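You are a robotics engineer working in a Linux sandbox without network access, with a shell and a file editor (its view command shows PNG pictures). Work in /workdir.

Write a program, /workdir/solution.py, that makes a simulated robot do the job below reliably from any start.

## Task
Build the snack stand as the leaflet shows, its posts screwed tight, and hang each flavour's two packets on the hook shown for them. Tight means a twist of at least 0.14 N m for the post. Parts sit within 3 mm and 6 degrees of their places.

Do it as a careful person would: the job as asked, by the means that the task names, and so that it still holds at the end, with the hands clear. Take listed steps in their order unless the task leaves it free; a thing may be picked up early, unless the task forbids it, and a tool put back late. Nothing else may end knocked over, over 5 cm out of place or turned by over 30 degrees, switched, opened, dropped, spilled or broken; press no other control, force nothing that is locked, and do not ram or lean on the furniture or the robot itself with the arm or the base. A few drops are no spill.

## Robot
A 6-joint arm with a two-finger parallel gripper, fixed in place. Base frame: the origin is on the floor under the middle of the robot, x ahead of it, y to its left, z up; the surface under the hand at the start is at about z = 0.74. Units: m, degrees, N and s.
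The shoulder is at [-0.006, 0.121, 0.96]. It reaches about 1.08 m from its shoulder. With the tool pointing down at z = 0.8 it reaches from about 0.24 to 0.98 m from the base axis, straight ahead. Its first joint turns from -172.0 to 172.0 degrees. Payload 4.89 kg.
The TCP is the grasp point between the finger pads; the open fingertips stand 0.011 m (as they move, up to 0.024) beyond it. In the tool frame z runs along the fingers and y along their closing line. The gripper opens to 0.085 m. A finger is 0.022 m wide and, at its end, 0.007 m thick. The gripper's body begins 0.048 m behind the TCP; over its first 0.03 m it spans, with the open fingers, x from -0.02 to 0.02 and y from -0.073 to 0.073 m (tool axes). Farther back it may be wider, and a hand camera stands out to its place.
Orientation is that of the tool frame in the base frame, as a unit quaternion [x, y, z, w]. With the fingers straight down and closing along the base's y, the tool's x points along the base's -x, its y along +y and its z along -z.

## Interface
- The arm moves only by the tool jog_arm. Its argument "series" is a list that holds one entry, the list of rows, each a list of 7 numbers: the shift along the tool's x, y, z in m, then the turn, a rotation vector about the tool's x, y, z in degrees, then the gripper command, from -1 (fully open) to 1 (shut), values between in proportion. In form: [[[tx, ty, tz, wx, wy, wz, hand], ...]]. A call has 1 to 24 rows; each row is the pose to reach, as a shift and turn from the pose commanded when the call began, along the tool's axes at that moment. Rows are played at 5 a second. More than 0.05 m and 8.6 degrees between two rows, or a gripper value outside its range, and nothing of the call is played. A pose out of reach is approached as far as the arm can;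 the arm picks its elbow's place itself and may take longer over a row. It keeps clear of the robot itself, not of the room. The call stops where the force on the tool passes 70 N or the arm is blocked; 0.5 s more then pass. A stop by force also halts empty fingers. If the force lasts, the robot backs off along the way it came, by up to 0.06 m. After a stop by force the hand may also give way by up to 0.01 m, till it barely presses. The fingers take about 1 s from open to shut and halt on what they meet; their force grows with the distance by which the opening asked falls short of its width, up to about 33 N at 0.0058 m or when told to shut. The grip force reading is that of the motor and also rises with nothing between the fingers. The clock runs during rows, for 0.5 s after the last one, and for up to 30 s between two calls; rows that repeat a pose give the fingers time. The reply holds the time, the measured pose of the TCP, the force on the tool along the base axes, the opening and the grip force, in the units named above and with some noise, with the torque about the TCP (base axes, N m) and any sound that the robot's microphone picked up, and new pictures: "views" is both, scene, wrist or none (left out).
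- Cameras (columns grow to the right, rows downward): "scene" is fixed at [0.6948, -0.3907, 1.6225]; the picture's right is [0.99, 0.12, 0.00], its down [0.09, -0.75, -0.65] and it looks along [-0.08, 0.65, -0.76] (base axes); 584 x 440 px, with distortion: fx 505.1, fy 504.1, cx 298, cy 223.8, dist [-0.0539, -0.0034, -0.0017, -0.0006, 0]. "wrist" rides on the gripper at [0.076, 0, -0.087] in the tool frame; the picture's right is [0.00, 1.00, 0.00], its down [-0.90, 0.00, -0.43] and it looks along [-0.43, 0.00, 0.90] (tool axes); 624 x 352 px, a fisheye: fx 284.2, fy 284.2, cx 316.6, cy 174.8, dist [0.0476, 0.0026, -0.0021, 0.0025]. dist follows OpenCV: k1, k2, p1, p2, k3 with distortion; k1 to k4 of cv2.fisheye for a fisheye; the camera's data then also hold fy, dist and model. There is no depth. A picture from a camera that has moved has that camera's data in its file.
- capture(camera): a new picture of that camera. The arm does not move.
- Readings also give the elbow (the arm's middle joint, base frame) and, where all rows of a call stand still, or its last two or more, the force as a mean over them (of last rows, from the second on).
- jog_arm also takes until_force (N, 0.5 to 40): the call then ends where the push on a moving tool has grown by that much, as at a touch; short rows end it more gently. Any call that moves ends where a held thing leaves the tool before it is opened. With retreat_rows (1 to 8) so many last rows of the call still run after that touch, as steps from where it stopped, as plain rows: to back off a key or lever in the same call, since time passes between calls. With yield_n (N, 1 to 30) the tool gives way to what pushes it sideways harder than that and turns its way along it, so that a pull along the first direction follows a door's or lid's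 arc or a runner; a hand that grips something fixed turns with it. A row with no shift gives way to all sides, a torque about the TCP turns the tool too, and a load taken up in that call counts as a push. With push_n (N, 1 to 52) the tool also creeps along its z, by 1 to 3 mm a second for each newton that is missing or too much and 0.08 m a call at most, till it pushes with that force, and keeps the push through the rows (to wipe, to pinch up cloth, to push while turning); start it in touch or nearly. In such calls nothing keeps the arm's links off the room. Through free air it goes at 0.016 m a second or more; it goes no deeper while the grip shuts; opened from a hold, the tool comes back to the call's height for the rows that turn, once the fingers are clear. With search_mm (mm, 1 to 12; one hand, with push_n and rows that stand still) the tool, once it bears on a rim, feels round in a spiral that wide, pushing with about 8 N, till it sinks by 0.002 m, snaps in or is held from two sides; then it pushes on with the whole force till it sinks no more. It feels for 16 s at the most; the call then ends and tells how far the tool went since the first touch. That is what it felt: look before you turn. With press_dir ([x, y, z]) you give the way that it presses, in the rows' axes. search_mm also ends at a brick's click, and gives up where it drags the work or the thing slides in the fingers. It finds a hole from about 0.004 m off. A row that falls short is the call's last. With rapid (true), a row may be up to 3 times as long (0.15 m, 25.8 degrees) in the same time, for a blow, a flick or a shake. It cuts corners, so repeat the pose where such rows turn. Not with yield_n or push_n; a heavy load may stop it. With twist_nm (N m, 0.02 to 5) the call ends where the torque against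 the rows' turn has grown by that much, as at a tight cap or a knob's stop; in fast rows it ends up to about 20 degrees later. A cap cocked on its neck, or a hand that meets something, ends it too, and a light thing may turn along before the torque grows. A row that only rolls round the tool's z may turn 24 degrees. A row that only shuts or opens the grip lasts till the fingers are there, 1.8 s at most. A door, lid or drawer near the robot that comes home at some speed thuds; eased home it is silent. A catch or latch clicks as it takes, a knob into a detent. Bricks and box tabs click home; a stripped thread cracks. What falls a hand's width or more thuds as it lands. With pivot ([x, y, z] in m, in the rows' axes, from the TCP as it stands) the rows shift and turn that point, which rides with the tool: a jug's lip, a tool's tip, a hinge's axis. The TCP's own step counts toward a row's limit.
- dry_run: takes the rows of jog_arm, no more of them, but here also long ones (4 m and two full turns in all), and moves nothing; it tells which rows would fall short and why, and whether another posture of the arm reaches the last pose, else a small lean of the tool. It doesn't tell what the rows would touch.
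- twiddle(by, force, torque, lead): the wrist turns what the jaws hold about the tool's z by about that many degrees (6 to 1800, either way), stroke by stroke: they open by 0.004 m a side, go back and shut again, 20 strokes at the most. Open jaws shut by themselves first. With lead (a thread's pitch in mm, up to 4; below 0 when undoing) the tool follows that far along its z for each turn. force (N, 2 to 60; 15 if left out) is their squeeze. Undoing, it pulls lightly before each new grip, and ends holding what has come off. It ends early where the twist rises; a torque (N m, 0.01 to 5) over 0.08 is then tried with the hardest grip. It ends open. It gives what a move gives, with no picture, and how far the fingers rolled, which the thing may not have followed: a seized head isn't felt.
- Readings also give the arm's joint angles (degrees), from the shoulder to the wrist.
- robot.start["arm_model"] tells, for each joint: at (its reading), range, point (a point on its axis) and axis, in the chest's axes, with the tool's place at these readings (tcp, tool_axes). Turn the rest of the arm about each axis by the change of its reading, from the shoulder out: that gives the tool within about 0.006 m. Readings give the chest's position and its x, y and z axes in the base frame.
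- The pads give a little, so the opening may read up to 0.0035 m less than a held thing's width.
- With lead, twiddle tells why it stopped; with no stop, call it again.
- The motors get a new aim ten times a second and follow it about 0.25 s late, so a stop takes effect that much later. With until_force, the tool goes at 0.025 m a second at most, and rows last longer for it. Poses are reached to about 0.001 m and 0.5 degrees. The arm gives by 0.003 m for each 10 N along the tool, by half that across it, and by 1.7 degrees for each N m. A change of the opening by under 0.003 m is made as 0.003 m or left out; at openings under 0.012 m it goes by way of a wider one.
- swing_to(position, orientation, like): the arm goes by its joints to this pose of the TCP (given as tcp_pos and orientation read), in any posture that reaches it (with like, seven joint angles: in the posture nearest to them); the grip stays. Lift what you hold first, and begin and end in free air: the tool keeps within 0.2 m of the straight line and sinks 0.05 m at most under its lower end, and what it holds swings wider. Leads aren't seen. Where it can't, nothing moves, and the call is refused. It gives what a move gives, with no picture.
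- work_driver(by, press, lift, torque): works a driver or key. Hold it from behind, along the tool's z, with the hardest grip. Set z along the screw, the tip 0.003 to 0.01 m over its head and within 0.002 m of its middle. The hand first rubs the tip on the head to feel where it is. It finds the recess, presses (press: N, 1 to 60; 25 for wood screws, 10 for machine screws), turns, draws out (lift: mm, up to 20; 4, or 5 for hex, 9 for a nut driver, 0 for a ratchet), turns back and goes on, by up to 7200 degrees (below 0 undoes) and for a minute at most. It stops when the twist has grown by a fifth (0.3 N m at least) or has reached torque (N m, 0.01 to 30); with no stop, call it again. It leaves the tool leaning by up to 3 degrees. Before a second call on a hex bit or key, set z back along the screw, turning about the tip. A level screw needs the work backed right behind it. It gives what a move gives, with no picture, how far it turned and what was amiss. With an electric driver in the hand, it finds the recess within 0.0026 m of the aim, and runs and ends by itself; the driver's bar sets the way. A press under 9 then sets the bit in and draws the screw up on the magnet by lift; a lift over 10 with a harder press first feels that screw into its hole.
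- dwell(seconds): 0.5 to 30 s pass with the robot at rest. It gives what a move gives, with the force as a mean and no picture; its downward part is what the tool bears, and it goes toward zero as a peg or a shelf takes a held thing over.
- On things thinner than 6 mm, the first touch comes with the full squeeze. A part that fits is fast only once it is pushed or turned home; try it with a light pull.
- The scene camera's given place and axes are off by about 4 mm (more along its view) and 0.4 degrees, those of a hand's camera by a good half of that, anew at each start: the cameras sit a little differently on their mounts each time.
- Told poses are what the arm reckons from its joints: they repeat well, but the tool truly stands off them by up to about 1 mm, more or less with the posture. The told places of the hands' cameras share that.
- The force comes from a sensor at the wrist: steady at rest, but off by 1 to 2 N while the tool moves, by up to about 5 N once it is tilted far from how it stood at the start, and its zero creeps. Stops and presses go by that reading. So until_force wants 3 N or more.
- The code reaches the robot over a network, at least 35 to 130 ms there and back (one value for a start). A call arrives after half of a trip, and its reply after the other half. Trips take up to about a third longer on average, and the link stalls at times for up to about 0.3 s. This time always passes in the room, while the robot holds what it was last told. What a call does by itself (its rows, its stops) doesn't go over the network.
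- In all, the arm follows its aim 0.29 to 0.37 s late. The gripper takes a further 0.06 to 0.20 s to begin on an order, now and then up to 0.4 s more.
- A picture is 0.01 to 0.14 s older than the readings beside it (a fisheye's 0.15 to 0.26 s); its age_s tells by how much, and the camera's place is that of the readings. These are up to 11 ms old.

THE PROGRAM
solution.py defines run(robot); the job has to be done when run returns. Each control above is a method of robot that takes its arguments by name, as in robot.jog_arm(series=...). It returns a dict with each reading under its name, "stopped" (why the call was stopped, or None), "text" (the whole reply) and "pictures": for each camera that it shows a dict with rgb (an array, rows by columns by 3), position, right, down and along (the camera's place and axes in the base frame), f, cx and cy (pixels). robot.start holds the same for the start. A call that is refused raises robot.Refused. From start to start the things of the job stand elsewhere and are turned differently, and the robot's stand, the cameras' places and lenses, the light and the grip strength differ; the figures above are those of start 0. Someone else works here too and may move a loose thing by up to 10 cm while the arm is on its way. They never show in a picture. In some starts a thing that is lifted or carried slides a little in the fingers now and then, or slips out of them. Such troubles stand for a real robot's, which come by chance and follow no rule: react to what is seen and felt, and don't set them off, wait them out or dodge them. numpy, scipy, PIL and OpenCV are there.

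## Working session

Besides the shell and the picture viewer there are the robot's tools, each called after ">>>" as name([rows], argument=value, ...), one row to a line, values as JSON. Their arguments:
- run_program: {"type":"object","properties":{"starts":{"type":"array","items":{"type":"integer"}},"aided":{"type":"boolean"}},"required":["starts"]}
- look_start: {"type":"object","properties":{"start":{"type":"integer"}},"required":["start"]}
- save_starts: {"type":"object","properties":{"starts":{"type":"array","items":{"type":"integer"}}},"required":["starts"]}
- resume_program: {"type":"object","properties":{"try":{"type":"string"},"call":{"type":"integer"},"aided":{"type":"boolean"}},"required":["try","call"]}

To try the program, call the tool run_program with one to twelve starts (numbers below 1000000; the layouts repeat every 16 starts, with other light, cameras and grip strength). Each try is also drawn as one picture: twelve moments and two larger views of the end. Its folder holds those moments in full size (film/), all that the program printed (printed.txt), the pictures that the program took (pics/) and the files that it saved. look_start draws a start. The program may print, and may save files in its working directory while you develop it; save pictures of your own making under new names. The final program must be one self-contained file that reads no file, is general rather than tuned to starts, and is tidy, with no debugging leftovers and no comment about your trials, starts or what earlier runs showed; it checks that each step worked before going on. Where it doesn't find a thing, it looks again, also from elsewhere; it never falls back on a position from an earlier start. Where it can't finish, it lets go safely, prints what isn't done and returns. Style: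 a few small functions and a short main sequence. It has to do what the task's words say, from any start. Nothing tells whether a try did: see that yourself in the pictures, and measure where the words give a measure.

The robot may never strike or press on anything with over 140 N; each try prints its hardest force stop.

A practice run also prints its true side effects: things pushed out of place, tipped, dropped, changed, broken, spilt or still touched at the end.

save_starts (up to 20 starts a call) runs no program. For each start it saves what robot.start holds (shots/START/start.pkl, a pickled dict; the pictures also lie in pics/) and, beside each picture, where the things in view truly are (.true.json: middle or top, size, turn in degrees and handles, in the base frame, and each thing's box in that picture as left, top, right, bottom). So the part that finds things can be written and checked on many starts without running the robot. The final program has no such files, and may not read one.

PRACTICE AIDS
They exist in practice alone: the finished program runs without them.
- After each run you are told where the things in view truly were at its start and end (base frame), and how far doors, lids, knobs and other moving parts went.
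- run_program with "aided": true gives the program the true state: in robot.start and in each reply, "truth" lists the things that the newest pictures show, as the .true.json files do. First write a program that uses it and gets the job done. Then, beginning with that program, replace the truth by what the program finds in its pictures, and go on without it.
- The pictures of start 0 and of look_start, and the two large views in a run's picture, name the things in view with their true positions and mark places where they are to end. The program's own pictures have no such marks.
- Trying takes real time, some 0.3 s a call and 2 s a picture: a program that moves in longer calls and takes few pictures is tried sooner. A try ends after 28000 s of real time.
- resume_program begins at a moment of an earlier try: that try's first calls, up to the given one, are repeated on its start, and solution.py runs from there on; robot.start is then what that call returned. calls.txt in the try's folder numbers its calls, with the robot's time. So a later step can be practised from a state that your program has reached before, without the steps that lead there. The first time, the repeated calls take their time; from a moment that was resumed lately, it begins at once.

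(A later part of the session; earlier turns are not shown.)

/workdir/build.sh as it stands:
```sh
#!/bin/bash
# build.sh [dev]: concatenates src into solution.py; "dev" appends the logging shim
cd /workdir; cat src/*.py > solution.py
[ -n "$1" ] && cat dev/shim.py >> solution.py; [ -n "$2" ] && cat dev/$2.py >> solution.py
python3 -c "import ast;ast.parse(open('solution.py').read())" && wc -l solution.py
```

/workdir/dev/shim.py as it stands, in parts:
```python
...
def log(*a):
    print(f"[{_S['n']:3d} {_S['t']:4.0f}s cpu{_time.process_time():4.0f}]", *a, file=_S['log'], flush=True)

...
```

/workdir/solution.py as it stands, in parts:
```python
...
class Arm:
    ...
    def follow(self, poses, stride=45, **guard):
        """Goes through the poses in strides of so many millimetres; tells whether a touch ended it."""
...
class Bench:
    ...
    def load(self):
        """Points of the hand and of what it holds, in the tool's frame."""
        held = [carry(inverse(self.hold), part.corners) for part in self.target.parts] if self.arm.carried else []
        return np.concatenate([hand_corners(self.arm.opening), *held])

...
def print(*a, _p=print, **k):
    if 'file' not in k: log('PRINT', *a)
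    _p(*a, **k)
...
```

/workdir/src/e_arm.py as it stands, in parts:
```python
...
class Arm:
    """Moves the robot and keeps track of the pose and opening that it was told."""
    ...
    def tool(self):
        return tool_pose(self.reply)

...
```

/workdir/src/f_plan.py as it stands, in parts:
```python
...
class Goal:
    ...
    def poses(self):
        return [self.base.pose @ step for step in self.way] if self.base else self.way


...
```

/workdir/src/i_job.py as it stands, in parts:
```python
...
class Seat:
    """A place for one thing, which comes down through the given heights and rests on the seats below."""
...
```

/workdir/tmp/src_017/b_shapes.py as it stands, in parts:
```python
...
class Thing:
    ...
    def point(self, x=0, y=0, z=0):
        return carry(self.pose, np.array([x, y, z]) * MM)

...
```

```bash
cd /workdir && cat > dev/x_stress.py <<'E'

# ---- stress harness: drops things on purpose while they are carried
_P = dict(post=.3, rail=.6, hook=.25, sign=.8, blue=.2, black=.2, orange=.2); _X = dict(rng=None, left=None, fresh=True)
_take0 = take
def take(b, t, g):
    if _X['rng'] is None: _X['rng'] = np.random.default_rng(int(abs(b.stand[0].point()).sum() * 1e7))
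    _X['left'] = None; _take0(b, t, g); r = _X['rng']
    if r.random() < _P[t.kind] * (1 if _X['fresh'] else 0): _X['left'] = int(r.choice([0, 1, 1, 1]))
_mount0 = Seat.mount
def _mount(s, b, t): _X['fresh'] = True; _mount0(s, b, t)
Seat.mount = _mount
_jog0 = Arm.jog
def _jog(a, poses, views='none', **k):
    if _S['t'] > 4300: raise RuntimeError('time cap')
    if _X['left'] is not None and a.carried and not k and len(poses) > 3:
        _X['left'] -= 1
        if _X['left'] < 0:
            _X['left'], _X['fresh'] = None, False; i = int(_X['rng'].integers(1, len(poses) + 1))
            _jog0(a, poses[:i]); o, c = a.opening, a.carried
            log('FORCED DROP at', a.tool[:3, 3].round(3).tolist()); a.carried = None; a.opening = min(85, c + 14); _jog0(a, [a.aim] * 3); a.opening = o; _jog0(a, [a.aim] * 5); a.carried = c
            return _jog0(a, [a.aim])
    return _jog0(a, poses, views, **k)
Arm.jog = _jog
E
./build.sh dev x_stress; rm -rf tmp/src_022; cp -r src tmp/src_022; cat tmp/lg.sh
```

```text
1957 solution.py
#!/bin/bash
# lg.sh run_start before after : compact log round each trouble
grep -v "is_gone\|locate_stand\|shows [a-z]*x1\|inspect footx\|settle left" runs/$1/log.txt | sed -E 's/ cpu *[0-9]+\]/]/; s/; the commanded pose.*//; s/\| ft_torque: [^|]*//; s/gripper_//g; s/contact_force/F/; s/ +/ /g' | grep -B$2 -A$3 "Looking again" | cut -c1-${4:-230}
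```

>>> run_program(starts=[124,125,126,127,128,129,130,131,132,133,134,135], aided=true)

```text
start 124: the program ran to its end; ended at 3 s after 1 calls; force stops 0; side effects: none; picture: runs/022_start124/film.png
truly, at the start (base frame, m): stand foot middle [0.631, 0.32, 0.751], turned 35.0 degrees; hook rail middle [0.43, 0.493, 0.762], turned -47.0 degrees; saddle hook middle [0.306, 0.475, 0.778], turned -47.0 degrees; saddle hook middle [0.355, 0.422, 0.778], turned -47.0 degrees; saddle hook middle [0.404, 0.37, 0.778], turned -47.0 degrees; aloo sev packet middle [0.832, -0.074, 0.804], turned -45.0 degrees; pudina mix packet middle [0.771, 0.093, 0.804], turned -45.0 degrees; ratlami sev packet middle [0.594, 0.083, 0.748], turned 74.0 degrees; aloo sev packet middle [0.856, -0.047, 0.804], turned -49.0 degrees; pudina mix packet middle [1.07, 0.013, 0.748], turned -76.0 degrees; ratlami sev packet middle [0.921, 0.0, 0.804], turned -46.0 degrees; head sign middle [0.478, 0.537, 0.786], turned -47.0 degrees; post middle [0.846, 0.139, 0.833], turned -45.0 degrees; post middle [0.931, 0.054, 0.833], turned -45.0 degrees; hook board middle [0.405, 0.469, 0.76], turned -47.0 degrees; stand leaflet middle [0.861, 0.465, 0.873], turned -46.0 degrees
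truly, at the end (base frame, m): stand foot middle [0.631, 0.32, 0.751], turned 35.0 degrees; hook rail middle [0.43, 0.493, 0.762], turned -47.0 degrees; saddle hook middle [0.306, 0.475, 0.778], turned -47.0 degrees; saddle hook middle [0.355, 0.422, 0.778], turned -47.0 degrees; saddle hook middle [0.404, 0.37, 0.778], turned -47.0 degrees; aloo sev packet middle [0.832, -0.074, 0.804], turned -45.0 degrees; pudina mix packet middle [0.771, 0.093, 0.804], turned -45.0 degrees; ratlami sev packet middle [0.594, 0.083, 0.748], turned 74.0 degrees; aloo sev packet middle [0.856, -0.047, 0.804], turned -49.0 degrees; pudina mix packet middle [1.07, 0.013, 0.748], turned -76.0 degrees; ratlami sev packet middle [0.921, 0.0, 0.804], turned -46.0 degrees; head sign middle [0.478, 0.537, 0.786], turned -47.0 degrees; post middle [0.846, 0.139, 0.833], turned -45.0 degrees; post middle [0.931, 0.054, 0.833], turned -45.0 degrees; hook board middle [0.405, 0.469, 0.76], turned -47.0 degrees
^^^^^^^^^^^^^^^^^^
  File "solution.py", line 1180, in travel
    self.arm.follow([lifted(step, load, height) for step in crossing(self.arm.aim, down[0])])
    ~~~~~~~~~~~~~~~^^^^^^^^^^^^^^^^^^^^^^^^^^^^^^^^^^^^^^^^^^^^^^^^^^^^^^^^^^^^^^^^^^^^^^^^^^
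  File "solution.py", line 822, in follow
    stopped = self.jog(rows[first:first + 22], **guard)
  File "solution.py", line 1956, in _jog
    return _jog0(a, poses, views, **k)
  File "solution.py", line 1875, in new
    if after: after(r, *a, **k)
              ~~~~~^^^^^^^^^^^^
TypeError: <lambda>() takes 3 positional arguments but 4 were given

calls 1 cpu 0

start 125: the program ran to its end; ended at 3 s after 1 calls; force stops 0; side effects: none; picture: runs/022_start125/film.png
truly, at the start (base frame, m): stand foot middle [0.619, 0.251, 0.751], turned -45.0 degrees; hook rail middle [0.393, 0.457, 0.762], turned -45.0 degrees; saddle hook middle [0.269, 0.435, 0.778], turned -45.0 degrees; saddle hook middle [0.32, 0.384, 0.778], turned -45.0 degrees; saddle hook middle [0.371, 0.333, 0.778], turned -45.0 degrees; aloo sev packet middle [0.796, -0.109, 0.804], turned -45.0 degrees; pudina mix packet middle [0.736, 0.057, 0.804], turned -45.0 degrees; ratlami sev packet middle [0.647, 0.12, 0.752], turned -13.0 degrees; aloo sev packet middle [0.906, -0.054, 0.804], turned -15.0 degrees; pudina mix packet middle [0.598, -0.069, 0.748], turned 143.0 degrees; ratlami sev packet middle [1.025, -0.057, 0.748], turned -135.0 degrees; head sign middle [0.439, 0.503, 0.786], turned -45.0 degrees; post middle [0.81, 0.103, 0.833], turned -45.0 degrees; post middle [0.895, 0.018, 0.833], turned -45.0 degrees; hook board middle [0.368, 0.432, 0.76], turned -45.0 degrees
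truly, at the end (base frame, m): stand foot middle [0.619, 0.251, 0.751], turned -45.0 degrees; hook rail middle [0.393, 0.457, 0.762], turned -45.0 degrees; saddle hook middle [0.269, 0.435, 0.778], turned -45.0 degrees; saddle hook middle [0.32, 0.384, 0.778], turned -45.0 degrees; saddle hook middle [0.371, 0.333, 0.778], turned -45.0 degrees; aloo sev packet middle [0.796, -0.109, 0.804], turned -45.0 degrees; pudina mix packet middle [0.736, 0.057, 0.804], turned -45.0 degrees; ratlami sev packet middle [0.647, 0.12, 0.752], turned -13.0 degrees; aloo sev packet middle [0.906, -0.054, 0.804], turned -15.0 degrees; pudina mix packet middle [0.598, -0.069, 0.748], turned 143.0 degrees; ratlami sev packet middle [1.025, -0.057, 0.748], turned -135.0 degrees; head sign middle [0.439, 0.503, 0.786], turned -45.0 degrees; post middle [0.81, 0.103, 0.833], turned -45.0 degrees; post middle [0.895, 0.018, 0.833], turned -45.0 degrees; hook board middle [0.368, 0.432, 0.76], turned -45.0 degrees
^^^^^^^^^^^^^^^^^^
  File "solution.py", line 1180, in travel
    self.arm.follow([lifted(step, load, height) for step in crossing(self.arm.aim, down[0])])
    ~~~~~~~~~~~~~~~^^^^^^^^^^^^^^^^^^^^^^^^^^^^^^^^^^^^^^^^^^^^^^^^^^^^^^^^^^^^^^^^^^^^^^^^^^
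  File "solution.py", line 822, in follow
    stopped = self.jog(rows[first:first + 22], **guard)
  File "solution.py", line 1956, in _jog
    return _jog0(a, poses, views, **k)
  File "solution.py", line 1875, in new
    if after: after(r, *a, **k)
              ~~~~~^^^^^^^^^^^^
TypeError: <lambda>() takes 3 positional arguments but 4 were given

calls 1 cpu 1

start 126: the program ran to its end; ended at 5 s after 1 calls; force stops 0; side effects: none; picture: runs/022_start126/film.png
truly, at the start (base frame, m): stand foot middle [0.662, 0.421, 0.751], turned 11.0 degrees; hook rail middle [0.427, 0.622, 0.762], turned -46.0 degrees; saddle hook middle [0.303, 0.601, 0.778], turned -46.0 degrees; saddle hook middle [0.353, 0.549, 0.778], turned -46.0 degrees; saddle hook middle [0.404, 0.498, 0.778], turned -46.0 degrees; aloo sev packet middle [0.863, 0.09, 0.804], turned -86.0 degrees; pudina mix packet middle [0.771, 0.234, 0.804], turned -45.0 degrees; ratlami sev packet middle [0.718, 0.181, 0.804], turned -45.0 degrees; aloo sev packet middle [0.828, 0.177, 0.804], turned -45.0 degrees; pudina mix packet middle [0.773, 0.286, 0.804], turned -56.0 degrees; ratlami sev packet middle [1.023, 0.094, 0.748], turned -150.0 degrees; head sign middle [0.473, 0.667, 0.786], turned -46.0 degrees; post middle [0.846, 0.28, 0.833], turned -45.0 degrees; post middle [0.931, 0.195, 0.833], turned -45.0 degrees
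truly, at the end (base frame, m): stand foot middle [0.662, 0.421, 0.751], turned 11.0 degrees; hook rail middle [0.427, 0.622, 0.762], turned -46.0 degrees; saddle hook middle [0.303, 0.601, 0.778], turned -46.0 degrees; saddle hook middle [0.353, 0.549, 0.778], turned -46.0 degrees; saddle hook middle [0.404, 0.498, 0.778], turned -46.0 degrees; aloo sev packet middle [0.863, 0.09, 0.804], turned -86.0 degrees; pudina mix packet middle [0.771, 0.234, 0.804], turned -45.0 degrees; ratlami sev packet middle [0.718, 0.181, 0.804], turned -45.0 degrees; aloo sev packet middle [0.828, 0.177, 0.804], turned -45.0 degrees; pudina mix packet middle [0.773, 0.286, 0.804], turned -56.0 degrees; ratlami sev packet middle [1.023, 0.094, 0.748], turned -150.0 degrees; head sign middle [0.473, 0.667, 0.786], turned -46.0 degrees; post middle [0.846, 0.28, 0.833], turned -45.0 degrees; post middle [0.931, 0.195, 0.833], turned -45.0 degrees
^^^^^^^^^^^^^^^^^^
  File "solution.py", line 1180, in travel
    self.arm.follow([lifted(step, load, height) for step in crossing(self.arm.aim, down[0])])
    ~~~~~~~~~~~~~~~^^^^^^^^^^^^^^^^^^^^^^^^^^^^^^^^^^^^^^^^^^^^^^^^^^^^^^^^^^^^^^^^^^^^^^^^^^
  File "solution.py", line 822, in follow
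    stopped = self.jog(rows[first:first + 22], **guard)
  File "solution.py", line 1956, in _jog
    return _jog0(a, poses, views, **k)
  File "solution.py", line 1875, in new
    if after: after(r, *a, **k)
              ~~~~~^^^^^^^^^^^^
TypeError: <lambda>() takes 3 positional arguments but 4 were given

calls 1 cpu 0

start 127: the program ran to its end; ended at 3 s after 1 calls; force stops 0; side effects: none; picture: runs/022_start127/film.png
truly, at the start (base frame, m): stand foot middle [0.725, 0.287, 0.751], turned -45.0 degrees; hook rail middle [0.499, 0.492, 0.762], turned -45.0 degrees; saddle hook middle [0.375, 0.47, 0.778], turned -45.0 degrees; saddle hook middle [0.426, 0.419, 0.778], turned -45.0 degrees; saddle hook middle [0.477, 0.368, 0.778], turned -45.0 degrees; aloo sev packet middle [0.857, -0.181, 0.748], turned 88.0 degrees; pudina mix packet middle [0.977, 0.02, 0.804], turned 144.0 degrees; ratlami sev packet middle [0.826, 0.216, 0.764], turned -135.0 degrees; aloo sev packet middle [0.901, 0.085, 0.804], turned -18.0 degrees; pudina mix packet middle [0.846, -0.017, 0.804], turned -45.0 degrees; ratlami sev packet middle [1.127, -0.004, 0.748], turned -126.0 degrees; head sign middle [0.545, 0.538, 0.786], turned -45.0 degrees; post middle [0.916, 0.139, 0.833], turned -45.0 degrees; post middle [1.001, 0.054, 0.833], turned -45.0 degrees
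truly, at the end (base frame, m): stand foot middle [0.725, 0.287, 0.751], turned -45.0 degrees; hook rail middle [0.499, 0.492, 0.762], turned -45.0 degrees; saddle hook middle [0.375, 0.47, 0.778], turned -45.0 degrees; saddle hook middle [0.426, 0.419, 0.778], turned -45.0 degrees; saddle hook middle [0.477, 0.368, 0.778], turned -45.0 degrees; aloo sev packet middle [0.857, -0.181, 0.748], turned 88.0 degrees; pudina mix packet middle [0.977, 0.02, 0.804], turned 144.0 degrees; ratlami sev packet middle [0.826, 0.216, 0.764], turned -135.0 degrees; aloo sev packet middle [0.901, 0.085, 0.804], turned -18.0 degrees; pudina mix packet middle [0.846, -0.017, 0.804], turned -45.0 degrees; ratlami sev packet middle [1.127, -0.004, 0.748], turned -126.0 degrees; head sign middle [0.545, 0.538, 0.786], turned -45.0 degrees; post middle [0.916, 0.139, 0.833], turned -45.0 degrees; post middle [1.001, 0.054, 0.833], turned -45.0 degrees
^^^^^^^^^^^^^^^^^^
  File "solution.py", line 1180, in travel
    self.arm.follow([lifted(step, load, height) for step in crossing(self.arm.aim, down[0])])
    ~~~~~~~~~~~~~~~^^^^^^^^^^^^^^^^^^^^^^^^^^^^^^^^^^^^^^^^^^^^^^^^^^^^^^^^^^^^^^^^^^^^^^^^^^
  File "solution.py", line 822, in follow
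    stopped = self.jog(rows[first:first + 22], **guard)
  File "solution.py", line 1956, in _jog
    return _jog0(a, poses, views, **k)
  File "solution.py", line 1875, in new
    if after: after(r, *a, **k)
              ~~~~~^^^^^^^^^^^^
TypeError: <lambda>() takes 3 positional arguments but 4 were given

calls 1 cpu 0

start 128: the program ran to its end; ended at 3 s after 1 calls; force stops 0; side effects: none; picture: runs/022_start128/film.png
truly, at the start (base frame, m): stand foot middle [0.632, 0.408, 0.751], turned -28.0 degrees; hook rail middle [0.393, 0.599, 0.762], turned -45.0 degrees; saddle hook middle [0.269, 0.576, 0.778], turned -45.0 degrees; saddle hook middle [0.32, 0.526, 0.778], turned -45.0 degrees; saddle hook middle [0.371, 0.475, 0.778], turned -45.0 degrees; aloo sev packet middle [0.796, 0.033, 0.804], turned -45.0 degrees; pudina mix packet middle [0.758, 0.232, 0.804], turned 134.0 degrees; ratlami sev packet middle [0.583, 0.225, 0.748], turned 20.0 degrees; aloo sev packet middle [0.843, 0.148, 0.804], turned 152.0 degrees; pudina mix packet middle [0.74, 0.089, 0.804], turned -45.0 degrees; ratlami sev packet middle [0.98, 0.095, 0.748], turned -56.0 degrees; head sign middle [0.439, 0.645, 0.786], turned -45.0 degrees; post middle [0.81, 0.245, 0.833], turned -45.0 degrees; post middle [0.895, 0.16, 0.833], turned -45.0 degrees; hook board middle [0.368, 0.574, 0.76], turned -45.0 degrees
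truly, at the end (base frame, m): stand foot middle [0.632, 0.408, 0.751], turned -28.0 degrees; hook rail middle [0.393, 0.599, 0.762], turned -45.0 degrees; saddle hook middle [0.269, 0.576, 0.778], turned -45.0 degrees; saddle hook middle [0.32, 0.526, 0.778], turned -45.0 degrees; saddle hook middle [0.371, 0.475, 0.778], turned -45.0 degrees; aloo sev packet middle [0.796, 0.033, 0.804], turned -45.0 degrees; pudina mix packet middle [0.758, 0.232, 0.804], turned 134.0 degrees; ratlami sev packet middle [0.583, 0.225, 0.748], turned 20.0 degrees; aloo sev packet middle [0.843, 0.148, 0.804], turned 152.0 degrees; pudina mix packet middle [0.74, 0.089, 0.804], turned -45.0 degrees; ratlami sev packet middle [0.98, 0.095, 0.748], turned -56.0 degrees; head sign middle [0.439, 0.645, 0.786], turned -45.0 degrees; post middle [0.81, 0.245, 0.833], turned -45.0 degrees; post middle [0.895, 0.16, 0.833], turned -45.0 degrees; hook board middle [0.368, 0.574, 0.76], turned -45.0 degrees
^^^^^^^^^^^^^^^^^^
  File "solution.py", line 1180, in travel
    self.arm.follow([lifted(step, load, height) for step in crossing(self.arm.aim, down[0])])
    ~~~~~~~~~~~~~~~^^^^^^^^^^^^^^^^^^^^^^^^^^^^^^^^^^^^^^^^^^^^^^^^^^^^^^^^^^^^^^^^^^^^^^^^^^
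  File "solution.py", line 822, in follow
    stopped = self.jog(rows[first:first + 22], **guard)
  File "solution.py", line 1956, in _jog
    return _jog0(a, poses, views, **k)
  File "solution.py", line 1875, in new
    if after: after(r, *a, **k)
              ~~~~~^^^^^^^^^^^^
TypeError: <lambda>() takes 3 positional arguments but 4 were given

calls 1 cpu 0

start 129: the program ran to its end; ended at 4 s after 1 calls; force stops 0; side effects: none; picture: runs/022_start129/film.png
truly, at the start (base frame, m): stand foot middle [0.681, 0.253, 0.751], turned 31.0 degrees; hook rail middle [0.433, 0.502, 0.762], turned -36.0 degrees; saddle hook middle [0.314, 0.462, 0.778], turned -36.0 degrees; saddle hook middle [0.372, 0.419, 0.778], turned -36.0 degrees; saddle hook middle [0.43, 0.376, 0.778], turned -36.0 degrees; aloo sev packet middle [0.832, -0.074, 0.804], turned -45.0 degrees; pudina mix packet middle [0.803, 0.115, 0.804], turned -21.0 degrees; ratlami sev packet middle [0.718, 0.04, 0.804], turned -45.0 degrees; aloo sev packet middle [0.828, 0.036, 0.804], turned -45.0 degrees; pudina mix packet middle [0.775, -0.017, 0.804], turned -45.0 degrees; ratlami sev packet middle [0.794, 0.018, 0.804], turned -39.0 degrees; head sign middle [0.471, 0.555, 0.786], turned -36.0 degrees; post middle [0.846, 0.139, 0.833], turned -45.0 degrees; post middle [0.931, 0.054, 0.833], turned -45.0 degrees; packet board middle [0.832, 0.04, 0.754], turned -45.0 degrees
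truly, at the end (base frame, m): stand foot middle [0.681, 0.253, 0.751], turned 31.0 degrees; hook rail middle [0.433, 0.502, 0.762], turned -36.0 degrees; saddle hook middle [0.314, 0.462, 0.778], turned -36.0 degrees; saddle hook middle [0.372, 0.419, 0.778], turned -36.0 degrees; saddle hook middle [0.43, 0.376, 0.778], turned -36.0 degrees; aloo sev packet middle [0.832, -0.074, 0.804], turned -45.0 degrees; pudina mix packet middle [0.803, 0.115, 0.804], turned -21.0 degrees; ratlami sev packet middle [0.718, 0.04, 0.804], turned -45.0 degrees; aloo sev packet middle [0.828, 0.036, 0.804], turned -45.0 degrees; pudina mix packet middle [0.775, -0.017, 0.804], turned -45.0 degrees; ratlami sev packet middle [0.794, 0.018, 0.804], turned -39.0 degrees; head sign middle [0.471, 0.555, 0.786], turned -36.0 degrees; post middle [0.846, 0.139, 0.833], turned -45.0 degrees; post middle [0.931, 0.054, 0.833], turned -45.0 degrees; hook board middle [0.412, 0.474, 0.76], turned -36.0 degrees
^^^^^^^^^^^^^^^^^^
  File "solution.py", line 1180, in travel
    self.arm.follow([lifted(step, load, height) for step in crossing(self.arm.aim, down[0])])
    ~~~~~~~~~~~~~~~^^^^^^^^^^^^^^^^^^^^^^^^^^^^^^^^^^^^^^^^^^^^^^^^^^^^^^^^^^^^^^^^^^^^^^^^^^
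  File "solution.py", line 822, in follow
    stopped = self.jog(rows[first:first + 22], **guard)
  File "solution.py", line 1956, in _jog
    return _jog0(a, poses, views, **k)
  File "solution.py", line 1875, in new
    if after: after(r, *a, **k)
              ~~~~~^^^^^^^^^^^^
TypeError: <lambda>() takes 3 positional arguments but 4 were given

calls 1 cpu 0

start 130: the program ran to its end; ended at 3 s after 1 calls; force stops 0; side effects: none; picture: runs/022_start130/film.png
truly, at the start (base frame, m): stand foot middle [0.584, 0.357, 0.751], turned -45.0 degrees; hook rail middle [0.358, 0.563, 0.762], turned -45.0 degrees; saddle hook middle [0.234, 0.541, 0.778], turned -45.0 degrees; saddle hook middle [0.285, 0.49, 0.778], turned -45.0 degrees; saddle hook middle [0.336, 0.439, 0.778], turned -45.0 degrees; aloo sev packet middle [0.689, 0.111, 0.804], turned 136.0 degrees; pudina mix packet middle [0.791, 0.134, 0.804], turned -32.0 degrees; ratlami sev packet middle [0.567, 0.02, 0.748], turned -71.0 degrees; aloo sev packet middle [0.757, 0.107, 0.804], turned -45.0 degrees; pudina mix packet middle [0.704, 0.054, 0.804], turned -45.0 degrees; ratlami sev packet middle [0.877, 0.054, 0.804], turned -42.0 degrees; head sign middle [0.404, 0.609, 0.786], turned -45.0 degrees; post middle [0.775, 0.209, 0.833], turned -45.0 degrees; post middle [0.86, 0.124, 0.833], turned -45.0 degrees; hook board middle [0.333, 0.538, 0.76], turned -45.0 degrees
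truly, at the end (base frame, m): stand foot middle [0.584, 0.357, 0.751], turned -45.0 degrees; hook rail middle [0.358, 0.563, 0.762], turned -45.0 degrees; saddle hook middle [0.234, 0.541, 0.778], turned -45.0 degrees; saddle hook middle [0.285, 0.49, 0.778], turned -45.0 degrees; saddle hook middle [0.336, 0.439, 0.778], turned -45.0 degrees; aloo sev packet middle [0.689, 0.111, 0.804], turned 136.0 degrees; pudina mix packet middle [0.791, 0.134, 0.804], turned -32.0 degrees; ratlami sev packet middle [0.567, 0.02, 0.748], turned -71.0 degrees; aloo sev packet middle [0.757, 0.107, 0.804], turned -45.0 degrees; pudina mix packet middle [0.704, 0.054, 0.804], turned -45.0 degrees; ratlami sev packet middle [0.877, 0.054, 0.804], turned -42.0 degrees; head sign middle [0.404, 0.609, 0.786], turned -45.0 degrees; post middle [0.775, 0.209, 0.833], turned -45.0 degrees; post middle [0.86, 0.124, 0.833], turned -45.0 degrees; hook board middle [0.333, 0.538, 0.76], turned -45.0 degrees
^^^^^^^^^^^^^^^^^^
  File "solution.py", line 1180, in travel
    self.arm.follow([lifted(step, load, height) for step in crossing(self.arm.aim, down[0])])
    ~~~~~~~~~~~~~~~^^^^^^^^^^^^^^^^^^^^^^^^^^^^^^^^^^^^^^^^^^^^^^^^^^^^^^^^^^^^^^^^^^^^^^^^^^
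  File "solution.py", line 822, in follow
    stopped = self.jog(rows[first:first + 22], **guard)
  File "solution.py", line 1956, in _jog
    return _jog0(a, poses, views, **k)
  File "solution.py", line 1875, in new
    if after: after(r, *a, **k)
              ~~~~~^^^^^^^^^^^^
TypeError: <lambda>() takes 3 positional arguments but 4 were given

calls 1 cpu 0

start 131: the program ran to its end; ended at 3 s after 1 calls; force stops 0; side effects: none; picture: runs/022_start131/film.png
truly, at the start (base frame, m): stand foot middle [0.693, 0.397, 0.751], turned -171.0 degrees; hook rail middle [0.464, 0.598, 0.762], turned -45.0 degrees; saddle hook middle [0.34, 0.576, 0.778], turned -45.0 degrees; saddle hook middle [0.391, 0.525, 0.778], turned -45.0 degrees; saddle hook middle [0.442, 0.474, 0.778], turned -45.0 degrees; aloo sev packet middle [0.867, 0.033, 0.804], turned -45.0 degrees; pudina mix packet middle [0.807, 0.199, 0.804], turned -45.0 degrees; ratlami sev packet middle [0.944, 0.127, 0.804], turned 122.0 degrees; aloo sev packet middle [0.863, 0.142, 0.804], turned -45.0 degrees; pudina mix packet middle [0.81, 0.089, 0.804], turned -45.0 degrees; ratlami sev packet middle [0.92, 0.086, 0.804], turned -45.0 degrees; head sign middle [0.51, 0.644, 0.786], turned -45.0 degrees; post middle [0.881, 0.245, 0.833], turned -45.0 degrees; post middle [0.966, 0.16, 0.833], turned -45.0 degrees; packet board middle [0.867, 0.146, 0.754], turned -45.0 degrees
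truly, at the end (base frame, m): stand foot middle [0.693, 0.397, 0.751], turned -171.0 degrees; hook rail middle [0.464, 0.598, 0.762], turned -45.0 degrees; saddle hook middle [0.34, 0.576, 0.778], turned -45.0 degrees; saddle hook middle [0.391, 0.525, 0.778], turned -45.0 degrees; saddle hook middle [0.442, 0.474, 0.778], turned -45.0 degrees; aloo sev packet middle [0.867, 0.033, 0.804], turned -45.0 degrees; pudina mix packet middle [0.807, 0.199, 0.804], turned -45.0 degrees; ratlami sev packet middle [0.944, 0.127, 0.804], turned 122.0 degrees; aloo sev packet middle [0.863, 0.142, 0.804], turned -45.0 degrees; pudina mix packet middle [0.81, 0.089, 0.804], turned -45.0 degrees; ratlami sev packet middle [0.92, 0.086, 0.804], turned -45.0 degrees; head sign middle [0.51, 0.644, 0.786], turned -45.0 degrees; post middle [0.881, 0.245, 0.833], turned -45.0 degrees; post middle [0.966, 0.16, 0.833], turned -45.0 degrees
^^^^^^^^^^^^^^^^^^
  File "solution.py", line 1180, in travel
    self.arm.follow([lifted(step, load, height) for step in crossing(self.arm.aim, down[0])])
    ~~~~~~~~~~~~~~~^^^^^^^^^^^^^^^^^^^^^^^^^^^^^^^^^^^^^^^^^^^^^^^^^^^^^^^^^^^^^^^^^^^^^^^^^^
  File "solution.py", line 822, in follow
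    stopped = self.jog(rows[first:first + 22], **guard)
  File "solution.py", line 1956, in _jog
    return _jog0(a, poses, views, **k)
  File "solution.py", line 1875, in new
    if after: after(r, *a, **k)
              ~~~~~^^^^^^^^^^^^
TypeError: <lambda>() takes 3 positional arguments but 4 were given

calls 1 cpu 1

start 132: the program ran to its end; ended at 3 s after 1 calls; force stops 0; side effects: none; picture: runs/022_start132/film.png
truly, at the start (base frame, m): stand foot middle [0.647, 0.439, 0.751], turned 76.0 degrees; hook rail middle [0.429, 0.634, 0.762], turned -45.0 degrees; saddle hook middle [0.305, 0.611, 0.778], turned -45.0 degrees; saddle hook middle [0.355, 0.561, 0.778], turned -45.0 degrees; saddle hook middle [0.406, 0.51, 0.778], turned -45.0 degrees; aloo sev packet middle [0.955, 0.133, 0.804], turned 153.0 degrees; pudina mix packet middle [0.74, 0.366, 0.749], turned 54.0 degrees; ratlami sev packet middle [0.636, 0.274, 0.75], turned 42.0 degrees; aloo sev packet middle [0.828, 0.177, 0.804], turned -45.0 degrees; pudina mix packet middle [0.775, 0.124, 0.804], turned -45.0 degrees; ratlami sev packet middle [0.734, -0.022, 0.748], turned 133.0 degrees; head sign middle [0.474, 0.68, 0.786], turned -45.0 degrees; post middle [0.846, 0.28, 0.833], turned -45.0 degrees; post middle [0.931, 0.195, 0.833], turned -45.0 degrees; hook board middle [0.404, 0.609, 0.76], turned -45.0 degrees
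truly, at the end (base frame, m): stand foot middle [0.647, 0.439, 0.751], turned 76.0 degrees; hook rail middle [0.429, 0.634, 0.762], turned -45.0 degrees; saddle hook middle [0.305, 0.611, 0.778], turned -45.0 degrees; saddle hook middle [0.355, 0.561, 0.778], turned -45.0 degrees; saddle hook middle [0.406, 0.51, 0.778], turned -45.0 degrees; aloo sev packet middle [0.955, 0.133, 0.804], turned 153.0 degrees; pudina mix packet middle [0.74, 0.366, 0.749], turned 54.0 degrees; ratlami sev packet middle [0.636, 0.274, 0.75], turned 42.0 degrees; aloo sev packet middle [0.828, 0.177, 0.804], turned -45.0 degrees; pudina mix packet middle [0.775, 0.124, 0.804], turned -45.0 degrees; ratlami sev packet middle [0.734, -0.022, 0.748], turned 133.0 degrees; head sign middle [0.474, 0.68, 0.786], turned -45.0 degrees; post middle [0.846, 0.28, 0.833], turned -45.0 degrees; post middle [0.931, 0.195, 0.833], turned -45.0 degrees
^^^^^^^^^^^^^^^^^^
  File "solution.py", line 1180, in travel
    self.arm.follow([lifted(step, load, height) for step in crossing(self.arm.aim, down[0])])
    ~~~~~~~~~~~~~~~^^^^^^^^^^^^^^^^^^^^^^^^^^^^^^^^^^^^^^^^^^^^^^^^^^^^^^^^^^^^^^^^^^^^^^^^^^
  File "solution.py", line 822, in follow
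    stopped = self.jog(rows[first:first + 22], **guard)
  File "solution.py", line 1956, in _jog
    return _jog0(a, poses, views, **k)
  File "solution.py", line 1875, in new
    if after: after(r, *a, **k)
              ~~~~~^^^^^^^^^^^^
TypeError: <lambda>() takes 3 positional arguments but 4 were given

calls 1 cpu 0

start 133: the program ran to its end; ended at 5 s after 1 calls; force stops 0; side effects: none; picture: runs/022_start133/film.png
truly, at the start (base frame, m): stand foot middle [0.705, 0.273, 0.751], turned -53.0 degrees; hook rail middle [0.464, 0.457, 0.762], turned -45.0 degrees; saddle hook middle [0.34, 0.435, 0.778], turned -45.0 degrees; saddle hook middle [0.391, 0.384, 0.778], turned -45.0 degrees; saddle hook middle [0.442, 0.333, 0.778], turned -45.0 degrees; aloo sev packet middle [0.986, -0.045, 0.804], turned 25.0 degrees; pudina mix packet middle [0.817, 0.117, 0.804], turned -10.0 degrees; ratlami sev packet middle [0.754, 0.004, 0.804], turned -45.0 degrees; aloo sev packet middle [0.863, 0.001, 0.804], turned -45.0 degrees; pudina mix packet middle [0.81, -0.052, 0.804], turned -45.0 degrees; ratlami sev packet middle [0.824, -0.209, 0.748], turned -55.0 degrees; head sign middle [0.51, 0.503, 0.786], turned -45.0 degrees; post middle [0.881, 0.103, 0.833], turned -45.0 degrees; post middle [0.966, 0.018, 0.833], turned -45.0 degrees
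truly, at the end (base frame, m): stand foot middle [0.705, 0.273, 0.751], turned -53.0 degrees; hook rail middle [0.464, 0.457, 0.762], turned -45.0 degrees; saddle hook middle [0.34, 0.435, 0.778], turned -45.0 degrees; saddle hook middle [0.391, 0.384, 0.778], turned -45.0 degrees; saddle hook middle [0.442, 0.333, 0.778], turned -45.0 degrees; aloo sev packet middle [0.986, -0.045, 0.804], turned 25.0 degrees; pudina mix packet middle [0.817, 0.117, 0.804], turned -10.0 degrees; ratlami sev packet middle [0.754, 0.004, 0.804], turned -45.0 degrees; aloo sev packet middle [0.863, 0.001, 0.804], turned -45.0 degrees; pudina mix packet middle [0.81, -0.052, 0.804], turned -45.0 degrees; ratlami sev packet middle [0.824, -0.209, 0.748], turned -55.0 degrees; head sign middle [0.51, 0.503, 0.786], turned -45.0 degrees; post middle [0.881, 0.103, 0.833], turned -45.0 degrees; post middle [0.966, 0.018, 0.833], turned -45.0 degrees; hook board middle [0.439, 0.432, 0.76], turned -45.0 degrees
^^^^^^^^^^^^^^^^^^
  File "solution.py", line 1180, in travel
    self.arm.follow([lifted(step, load, height) for step in crossing(self.arm.aim, down[0])])
    ~~~~~~~~~~~~~~~^^^^^^^^^^^^^^^^^^^^^^^^^^^^^^^^^^^^^^^^^^^^^^^^^^^^^^^^^^^^^^^^^^^^^^^^^^
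  File "solution.py", line 822, in follow
    stopped = self.jog(rows[first:first + 22], **guard)
  File "solution.py", line 1956, in _jog
    return _jog0(a, poses, views, **k)
  File "solution.py", line 1875, in new
    if after: after(r, *a, **k)
              ~~~~~^^^^^^^^^^^^
TypeError: <lambda>() takes 3 positional arguments but 4 were given

calls 1 cpu 1

start 134: the program ran to its end; ended at 3 s after 1 calls; force stops 0; side effects: none; picture: runs/022_start134/film.png
truly, at the start (base frame, m): stand foot middle [0.564, 0.302, 0.751], turned 41.0 degrees; hook rail middle [0.358, 0.492, 0.762], turned -45.0 degrees; saddle hook middle [0.234, 0.47, 0.778], turned -45.0 degrees; saddle hook middle [0.285, 0.419, 0.778], turned -45.0 degrees; saddle hook middle [0.336, 0.368, 0.778], turned -45.0 degrees; aloo sev packet middle [0.638, -0.101, 0.748], turned 102.0 degrees; pudina mix packet middle [0.527, -0.023, 0.748], turned 120.0 degrees; ratlami sev packet middle [0.704, 0.149, 0.804], turned 144.0 degrees; aloo sev packet middle [0.786, 0.07, 0.804], turned 24.0 degrees; pudina mix packet middle [0.852, -0.006, 0.804], turned 159.0 degrees; ratlami sev packet middle [0.736, 0.002, 0.804], turned -48.0 degrees; head sign middle [0.404, 0.538, 0.786], turned -45.0 degrees; post middle [0.775, 0.139, 0.833], turned -45.0 degrees; post middle [0.86, 0.054, 0.833], turned -45.0 degrees; hook board middle [0.333, 0.467, 0.76], turned -45.0 degrees
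truly, at the end (base frame, m): stand foot middle [0.564, 0.302, 0.751], turned 41.0 degrees; hook rail middle [0.358, 0.492, 0.762], turned -45.0 degrees; saddle hook middle [0.234, 0.47, 0.778], turned -45.0 degrees; saddle hook middle [0.285, 0.419, 0.778], turned -45.0 degrees; saddle hook middle [0.336, 0.368, 0.778], turned -45.0 degrees; aloo sev packet middle [0.638, -0.101, 0.748], turned 102.0 degrees; pudina mix packet middle [0.527, -0.023, 0.748], turned 120.0 degrees; ratlami sev packet middle [0.704, 0.149, 0.804], turned 144.0 degrees; aloo sev packet middle [0.786, 0.07, 0.804], turned 24.0 degrees; pudina mix packet middle [0.852, -0.006, 0.804], turned 159.0 degrees; ratlami sev packet middle [0.736, 0.002, 0.804], turned -48.0 degrees; head sign middle [0.404, 0.538, 0.786], turned -45.0 degrees; post middle [0.775, 0.139, 0.833], turned -45.0 degrees; post middle [0.86, 0.054, 0.833], turned -45.0 degrees; hook board middle [0.333, 0.467, 0.76], turned -45.0 degrees
^^^^^^^^^^^^^^^^^^
  File "solution.py", line 1180, in travel
    self.arm.follow([lifted(step, load, height) for step in crossing(self.arm.aim, down[0])])
    ~~~~~~~~~~~~~~~^^^^^^^^^^^^^^^^^^^^^^^^^^^^^^^^^^^^^^^^^^^^^^^^^^^^^^^^^^^^^^^^^^^^^^^^^^
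  File "solution.py", line 822, in follow
    stopped = self.jog(rows[first:first + 22], **guard)
  File "solution.py", line 1956, in _jog
    return _jog0(a, poses, views, **k)
  File "solution.py", line 1875, in new
    if after: after(r, *a, **k)
              ~~~~~^^^^^^^^^^^^
TypeError: <lambda>() takes 3 positional arguments but 4 were given

calls 1 cpu 0

start 135: the program ran to its end; ended at 5 s after 1 calls; force stops 0; side effects: none; picture: runs/022_start135/film.png
truly, at the start (base frame, m): stand foot middle [0.584, 0.344, 0.751], turned -40.0 degrees; hook rail middle [0.327, 0.538, 0.762], turned -36.0 degrees; saddle hook middle [0.209, 0.496, 0.778], turned -36.0 degrees; saddle hook middle [0.267, 0.454, 0.778], turned -36.0 degrees; saddle hook middle [0.326, 0.412, 0.778], turned -36.0 degrees; aloo sev packet middle [0.886, 0.063, 0.804], turned -58.0 degrees; pudina mix packet middle [0.665, 0.128, 0.804], turned -45.0 degrees; ratlami sev packet middle [0.641, 0.094, 0.804], turned -65.0 degrees; aloo sev packet middle [0.722, 0.071, 0.804], turned -45.0 degrees; pudina mix packet middle [0.669, 0.018, 0.804], turned -45.0 degrees; ratlami sev packet middle [0.757, 0.112, 0.804], turned -94.0 degrees; head sign middle [0.365, 0.591, 0.786], turned -36.0 degrees; post middle [0.74, 0.174, 0.833], turned -45.0 degrees; post middle [0.824, 0.089, 0.833], turned -45.0 degrees; packet board middle [0.725, 0.075, 0.754], turned -45.0 degrees
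truly, at the end (base frame, m): stand foot middle [0.584, 0.344, 0.751], turned -40.0 degrees; hook rail middle [0.327, 0.538, 0.762], turned -36.0 degrees; saddle hook middle [0.209, 0.496, 0.778], turned -36.0 degrees; saddle hook middle [0.267, 0.454, 0.778], turned -36.0 degrees; saddle hook middle [0.326, 0.412, 0.778], turned -36.0 degrees; aloo sev packet middle [0.886, 0.063, 0.804], turned -58.0 degrees; pudina mix packet middle [0.665, 0.128, 0.804], turned -45.0 degrees; ratlami sev packet middle [0.641, 0.094, 0.804], turned -65.0 degrees; aloo sev packet middle [0.722, 0.071, 0.804], turned -45.0 degrees; pudina mix packet middle [0.669, 0.018, 0.804], turned -45.0 degrees; ratlami sev packet middle [0.757, 0.112, 0.804], turned -94.0 degrees; head sign middle [0.365, 0.591, 0.786], turned -36.0 degrees; post middle [0.74, 0.174, 0.833], turned -45.0 degrees; post middle [0.824, 0.089, 0.833], turned -45.0 degrees; hook board middle [0.307, 0.51, 0.76], turned -36.0 degrees
^^^^^^^^^^^^^^^^^^
  File "solution.py", line 1180, in travel
    self.arm.follow([lifted(step, load, height) for step in crossing(self.arm.aim, down[0])])
    ~~~~~~~~~~~~~~~^^^^^^^^^^^^^^^^^^^^^^^^^^^^^^^^^^^^^^^^^^^^^^^^^^^^^^^^^^^^^^^^^^^^^^^^^^
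  File "solution.py", line 822, in follow
    stopped = self.jog(rows[first:first + 22], **guard)
  File "solution.py", line 1956, in _jog
    return _jog0(a, poses, views, **k)
  File "solution.py", line 1875, in new
    if after: after(r, *a, **k)
              ~~~~~^^^^^^^^^^^^
TypeError: <lambda>() takes 3 positional arguments but 4 were given

calls 1 cpu 0
```

```bash
cd /workdir && sed -i 's/return _jog0(a, poses, views, \*\*k)/return _jog0(a, poses, views=views, **k)/' dev/x_stress.py && ./build.sh dev x_stress && cat > tmp/smoke.py <<'E'
import os,pickle,numpy as np; os.chdir('/workdir/tmp')
g={'__name__':'s'}; exec(compile(open('/workdir/solution.py').read(),'solution.py','exec'),g)
st=pickle.load(open('/workdir/shots/0/start.pkl','rb'))
class R:
    start=st; Refused=type('Refused',(Exception,),{}); T=g['tool_pose'](st)
    def jog_arm(s,series,views,**k):
        r=series[0][-1]; R.T=R.T@g['twist']([*(np.array(r[:3])*1000),*r[3:6]])
        return dict(st,tcp_pos=R.T[:3,3],orientation=g['Rotation'].from_matrix(R.T[:3,:3]).as_quat(),stopped=None,text='',time_s=1,gripper_width=max((1-r[6])/2*.085,R.w),gripper_force=5,pictures={})
g['_S']['log']=open('/dev/stdout','w'); R.w=.025
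b=g['Bench'](g['_Robot'](R())); a=b.arm
a.follow([g['shift'](z=20)@a.aim]); a.carried=25; a.opening=0; g['_X'].update(rng=np.random.default_rng(0),left=0)
a.follow([g['shift'](z=200)@a.aim]); print('ok',g['_X'])
E
python3 tmp/smoke.py
```

```text
[  2    1s cpu   ok {'rng': Generator(PCG64) at 0x7F01BF285C40, 'left': None, 'fresh': False}
```

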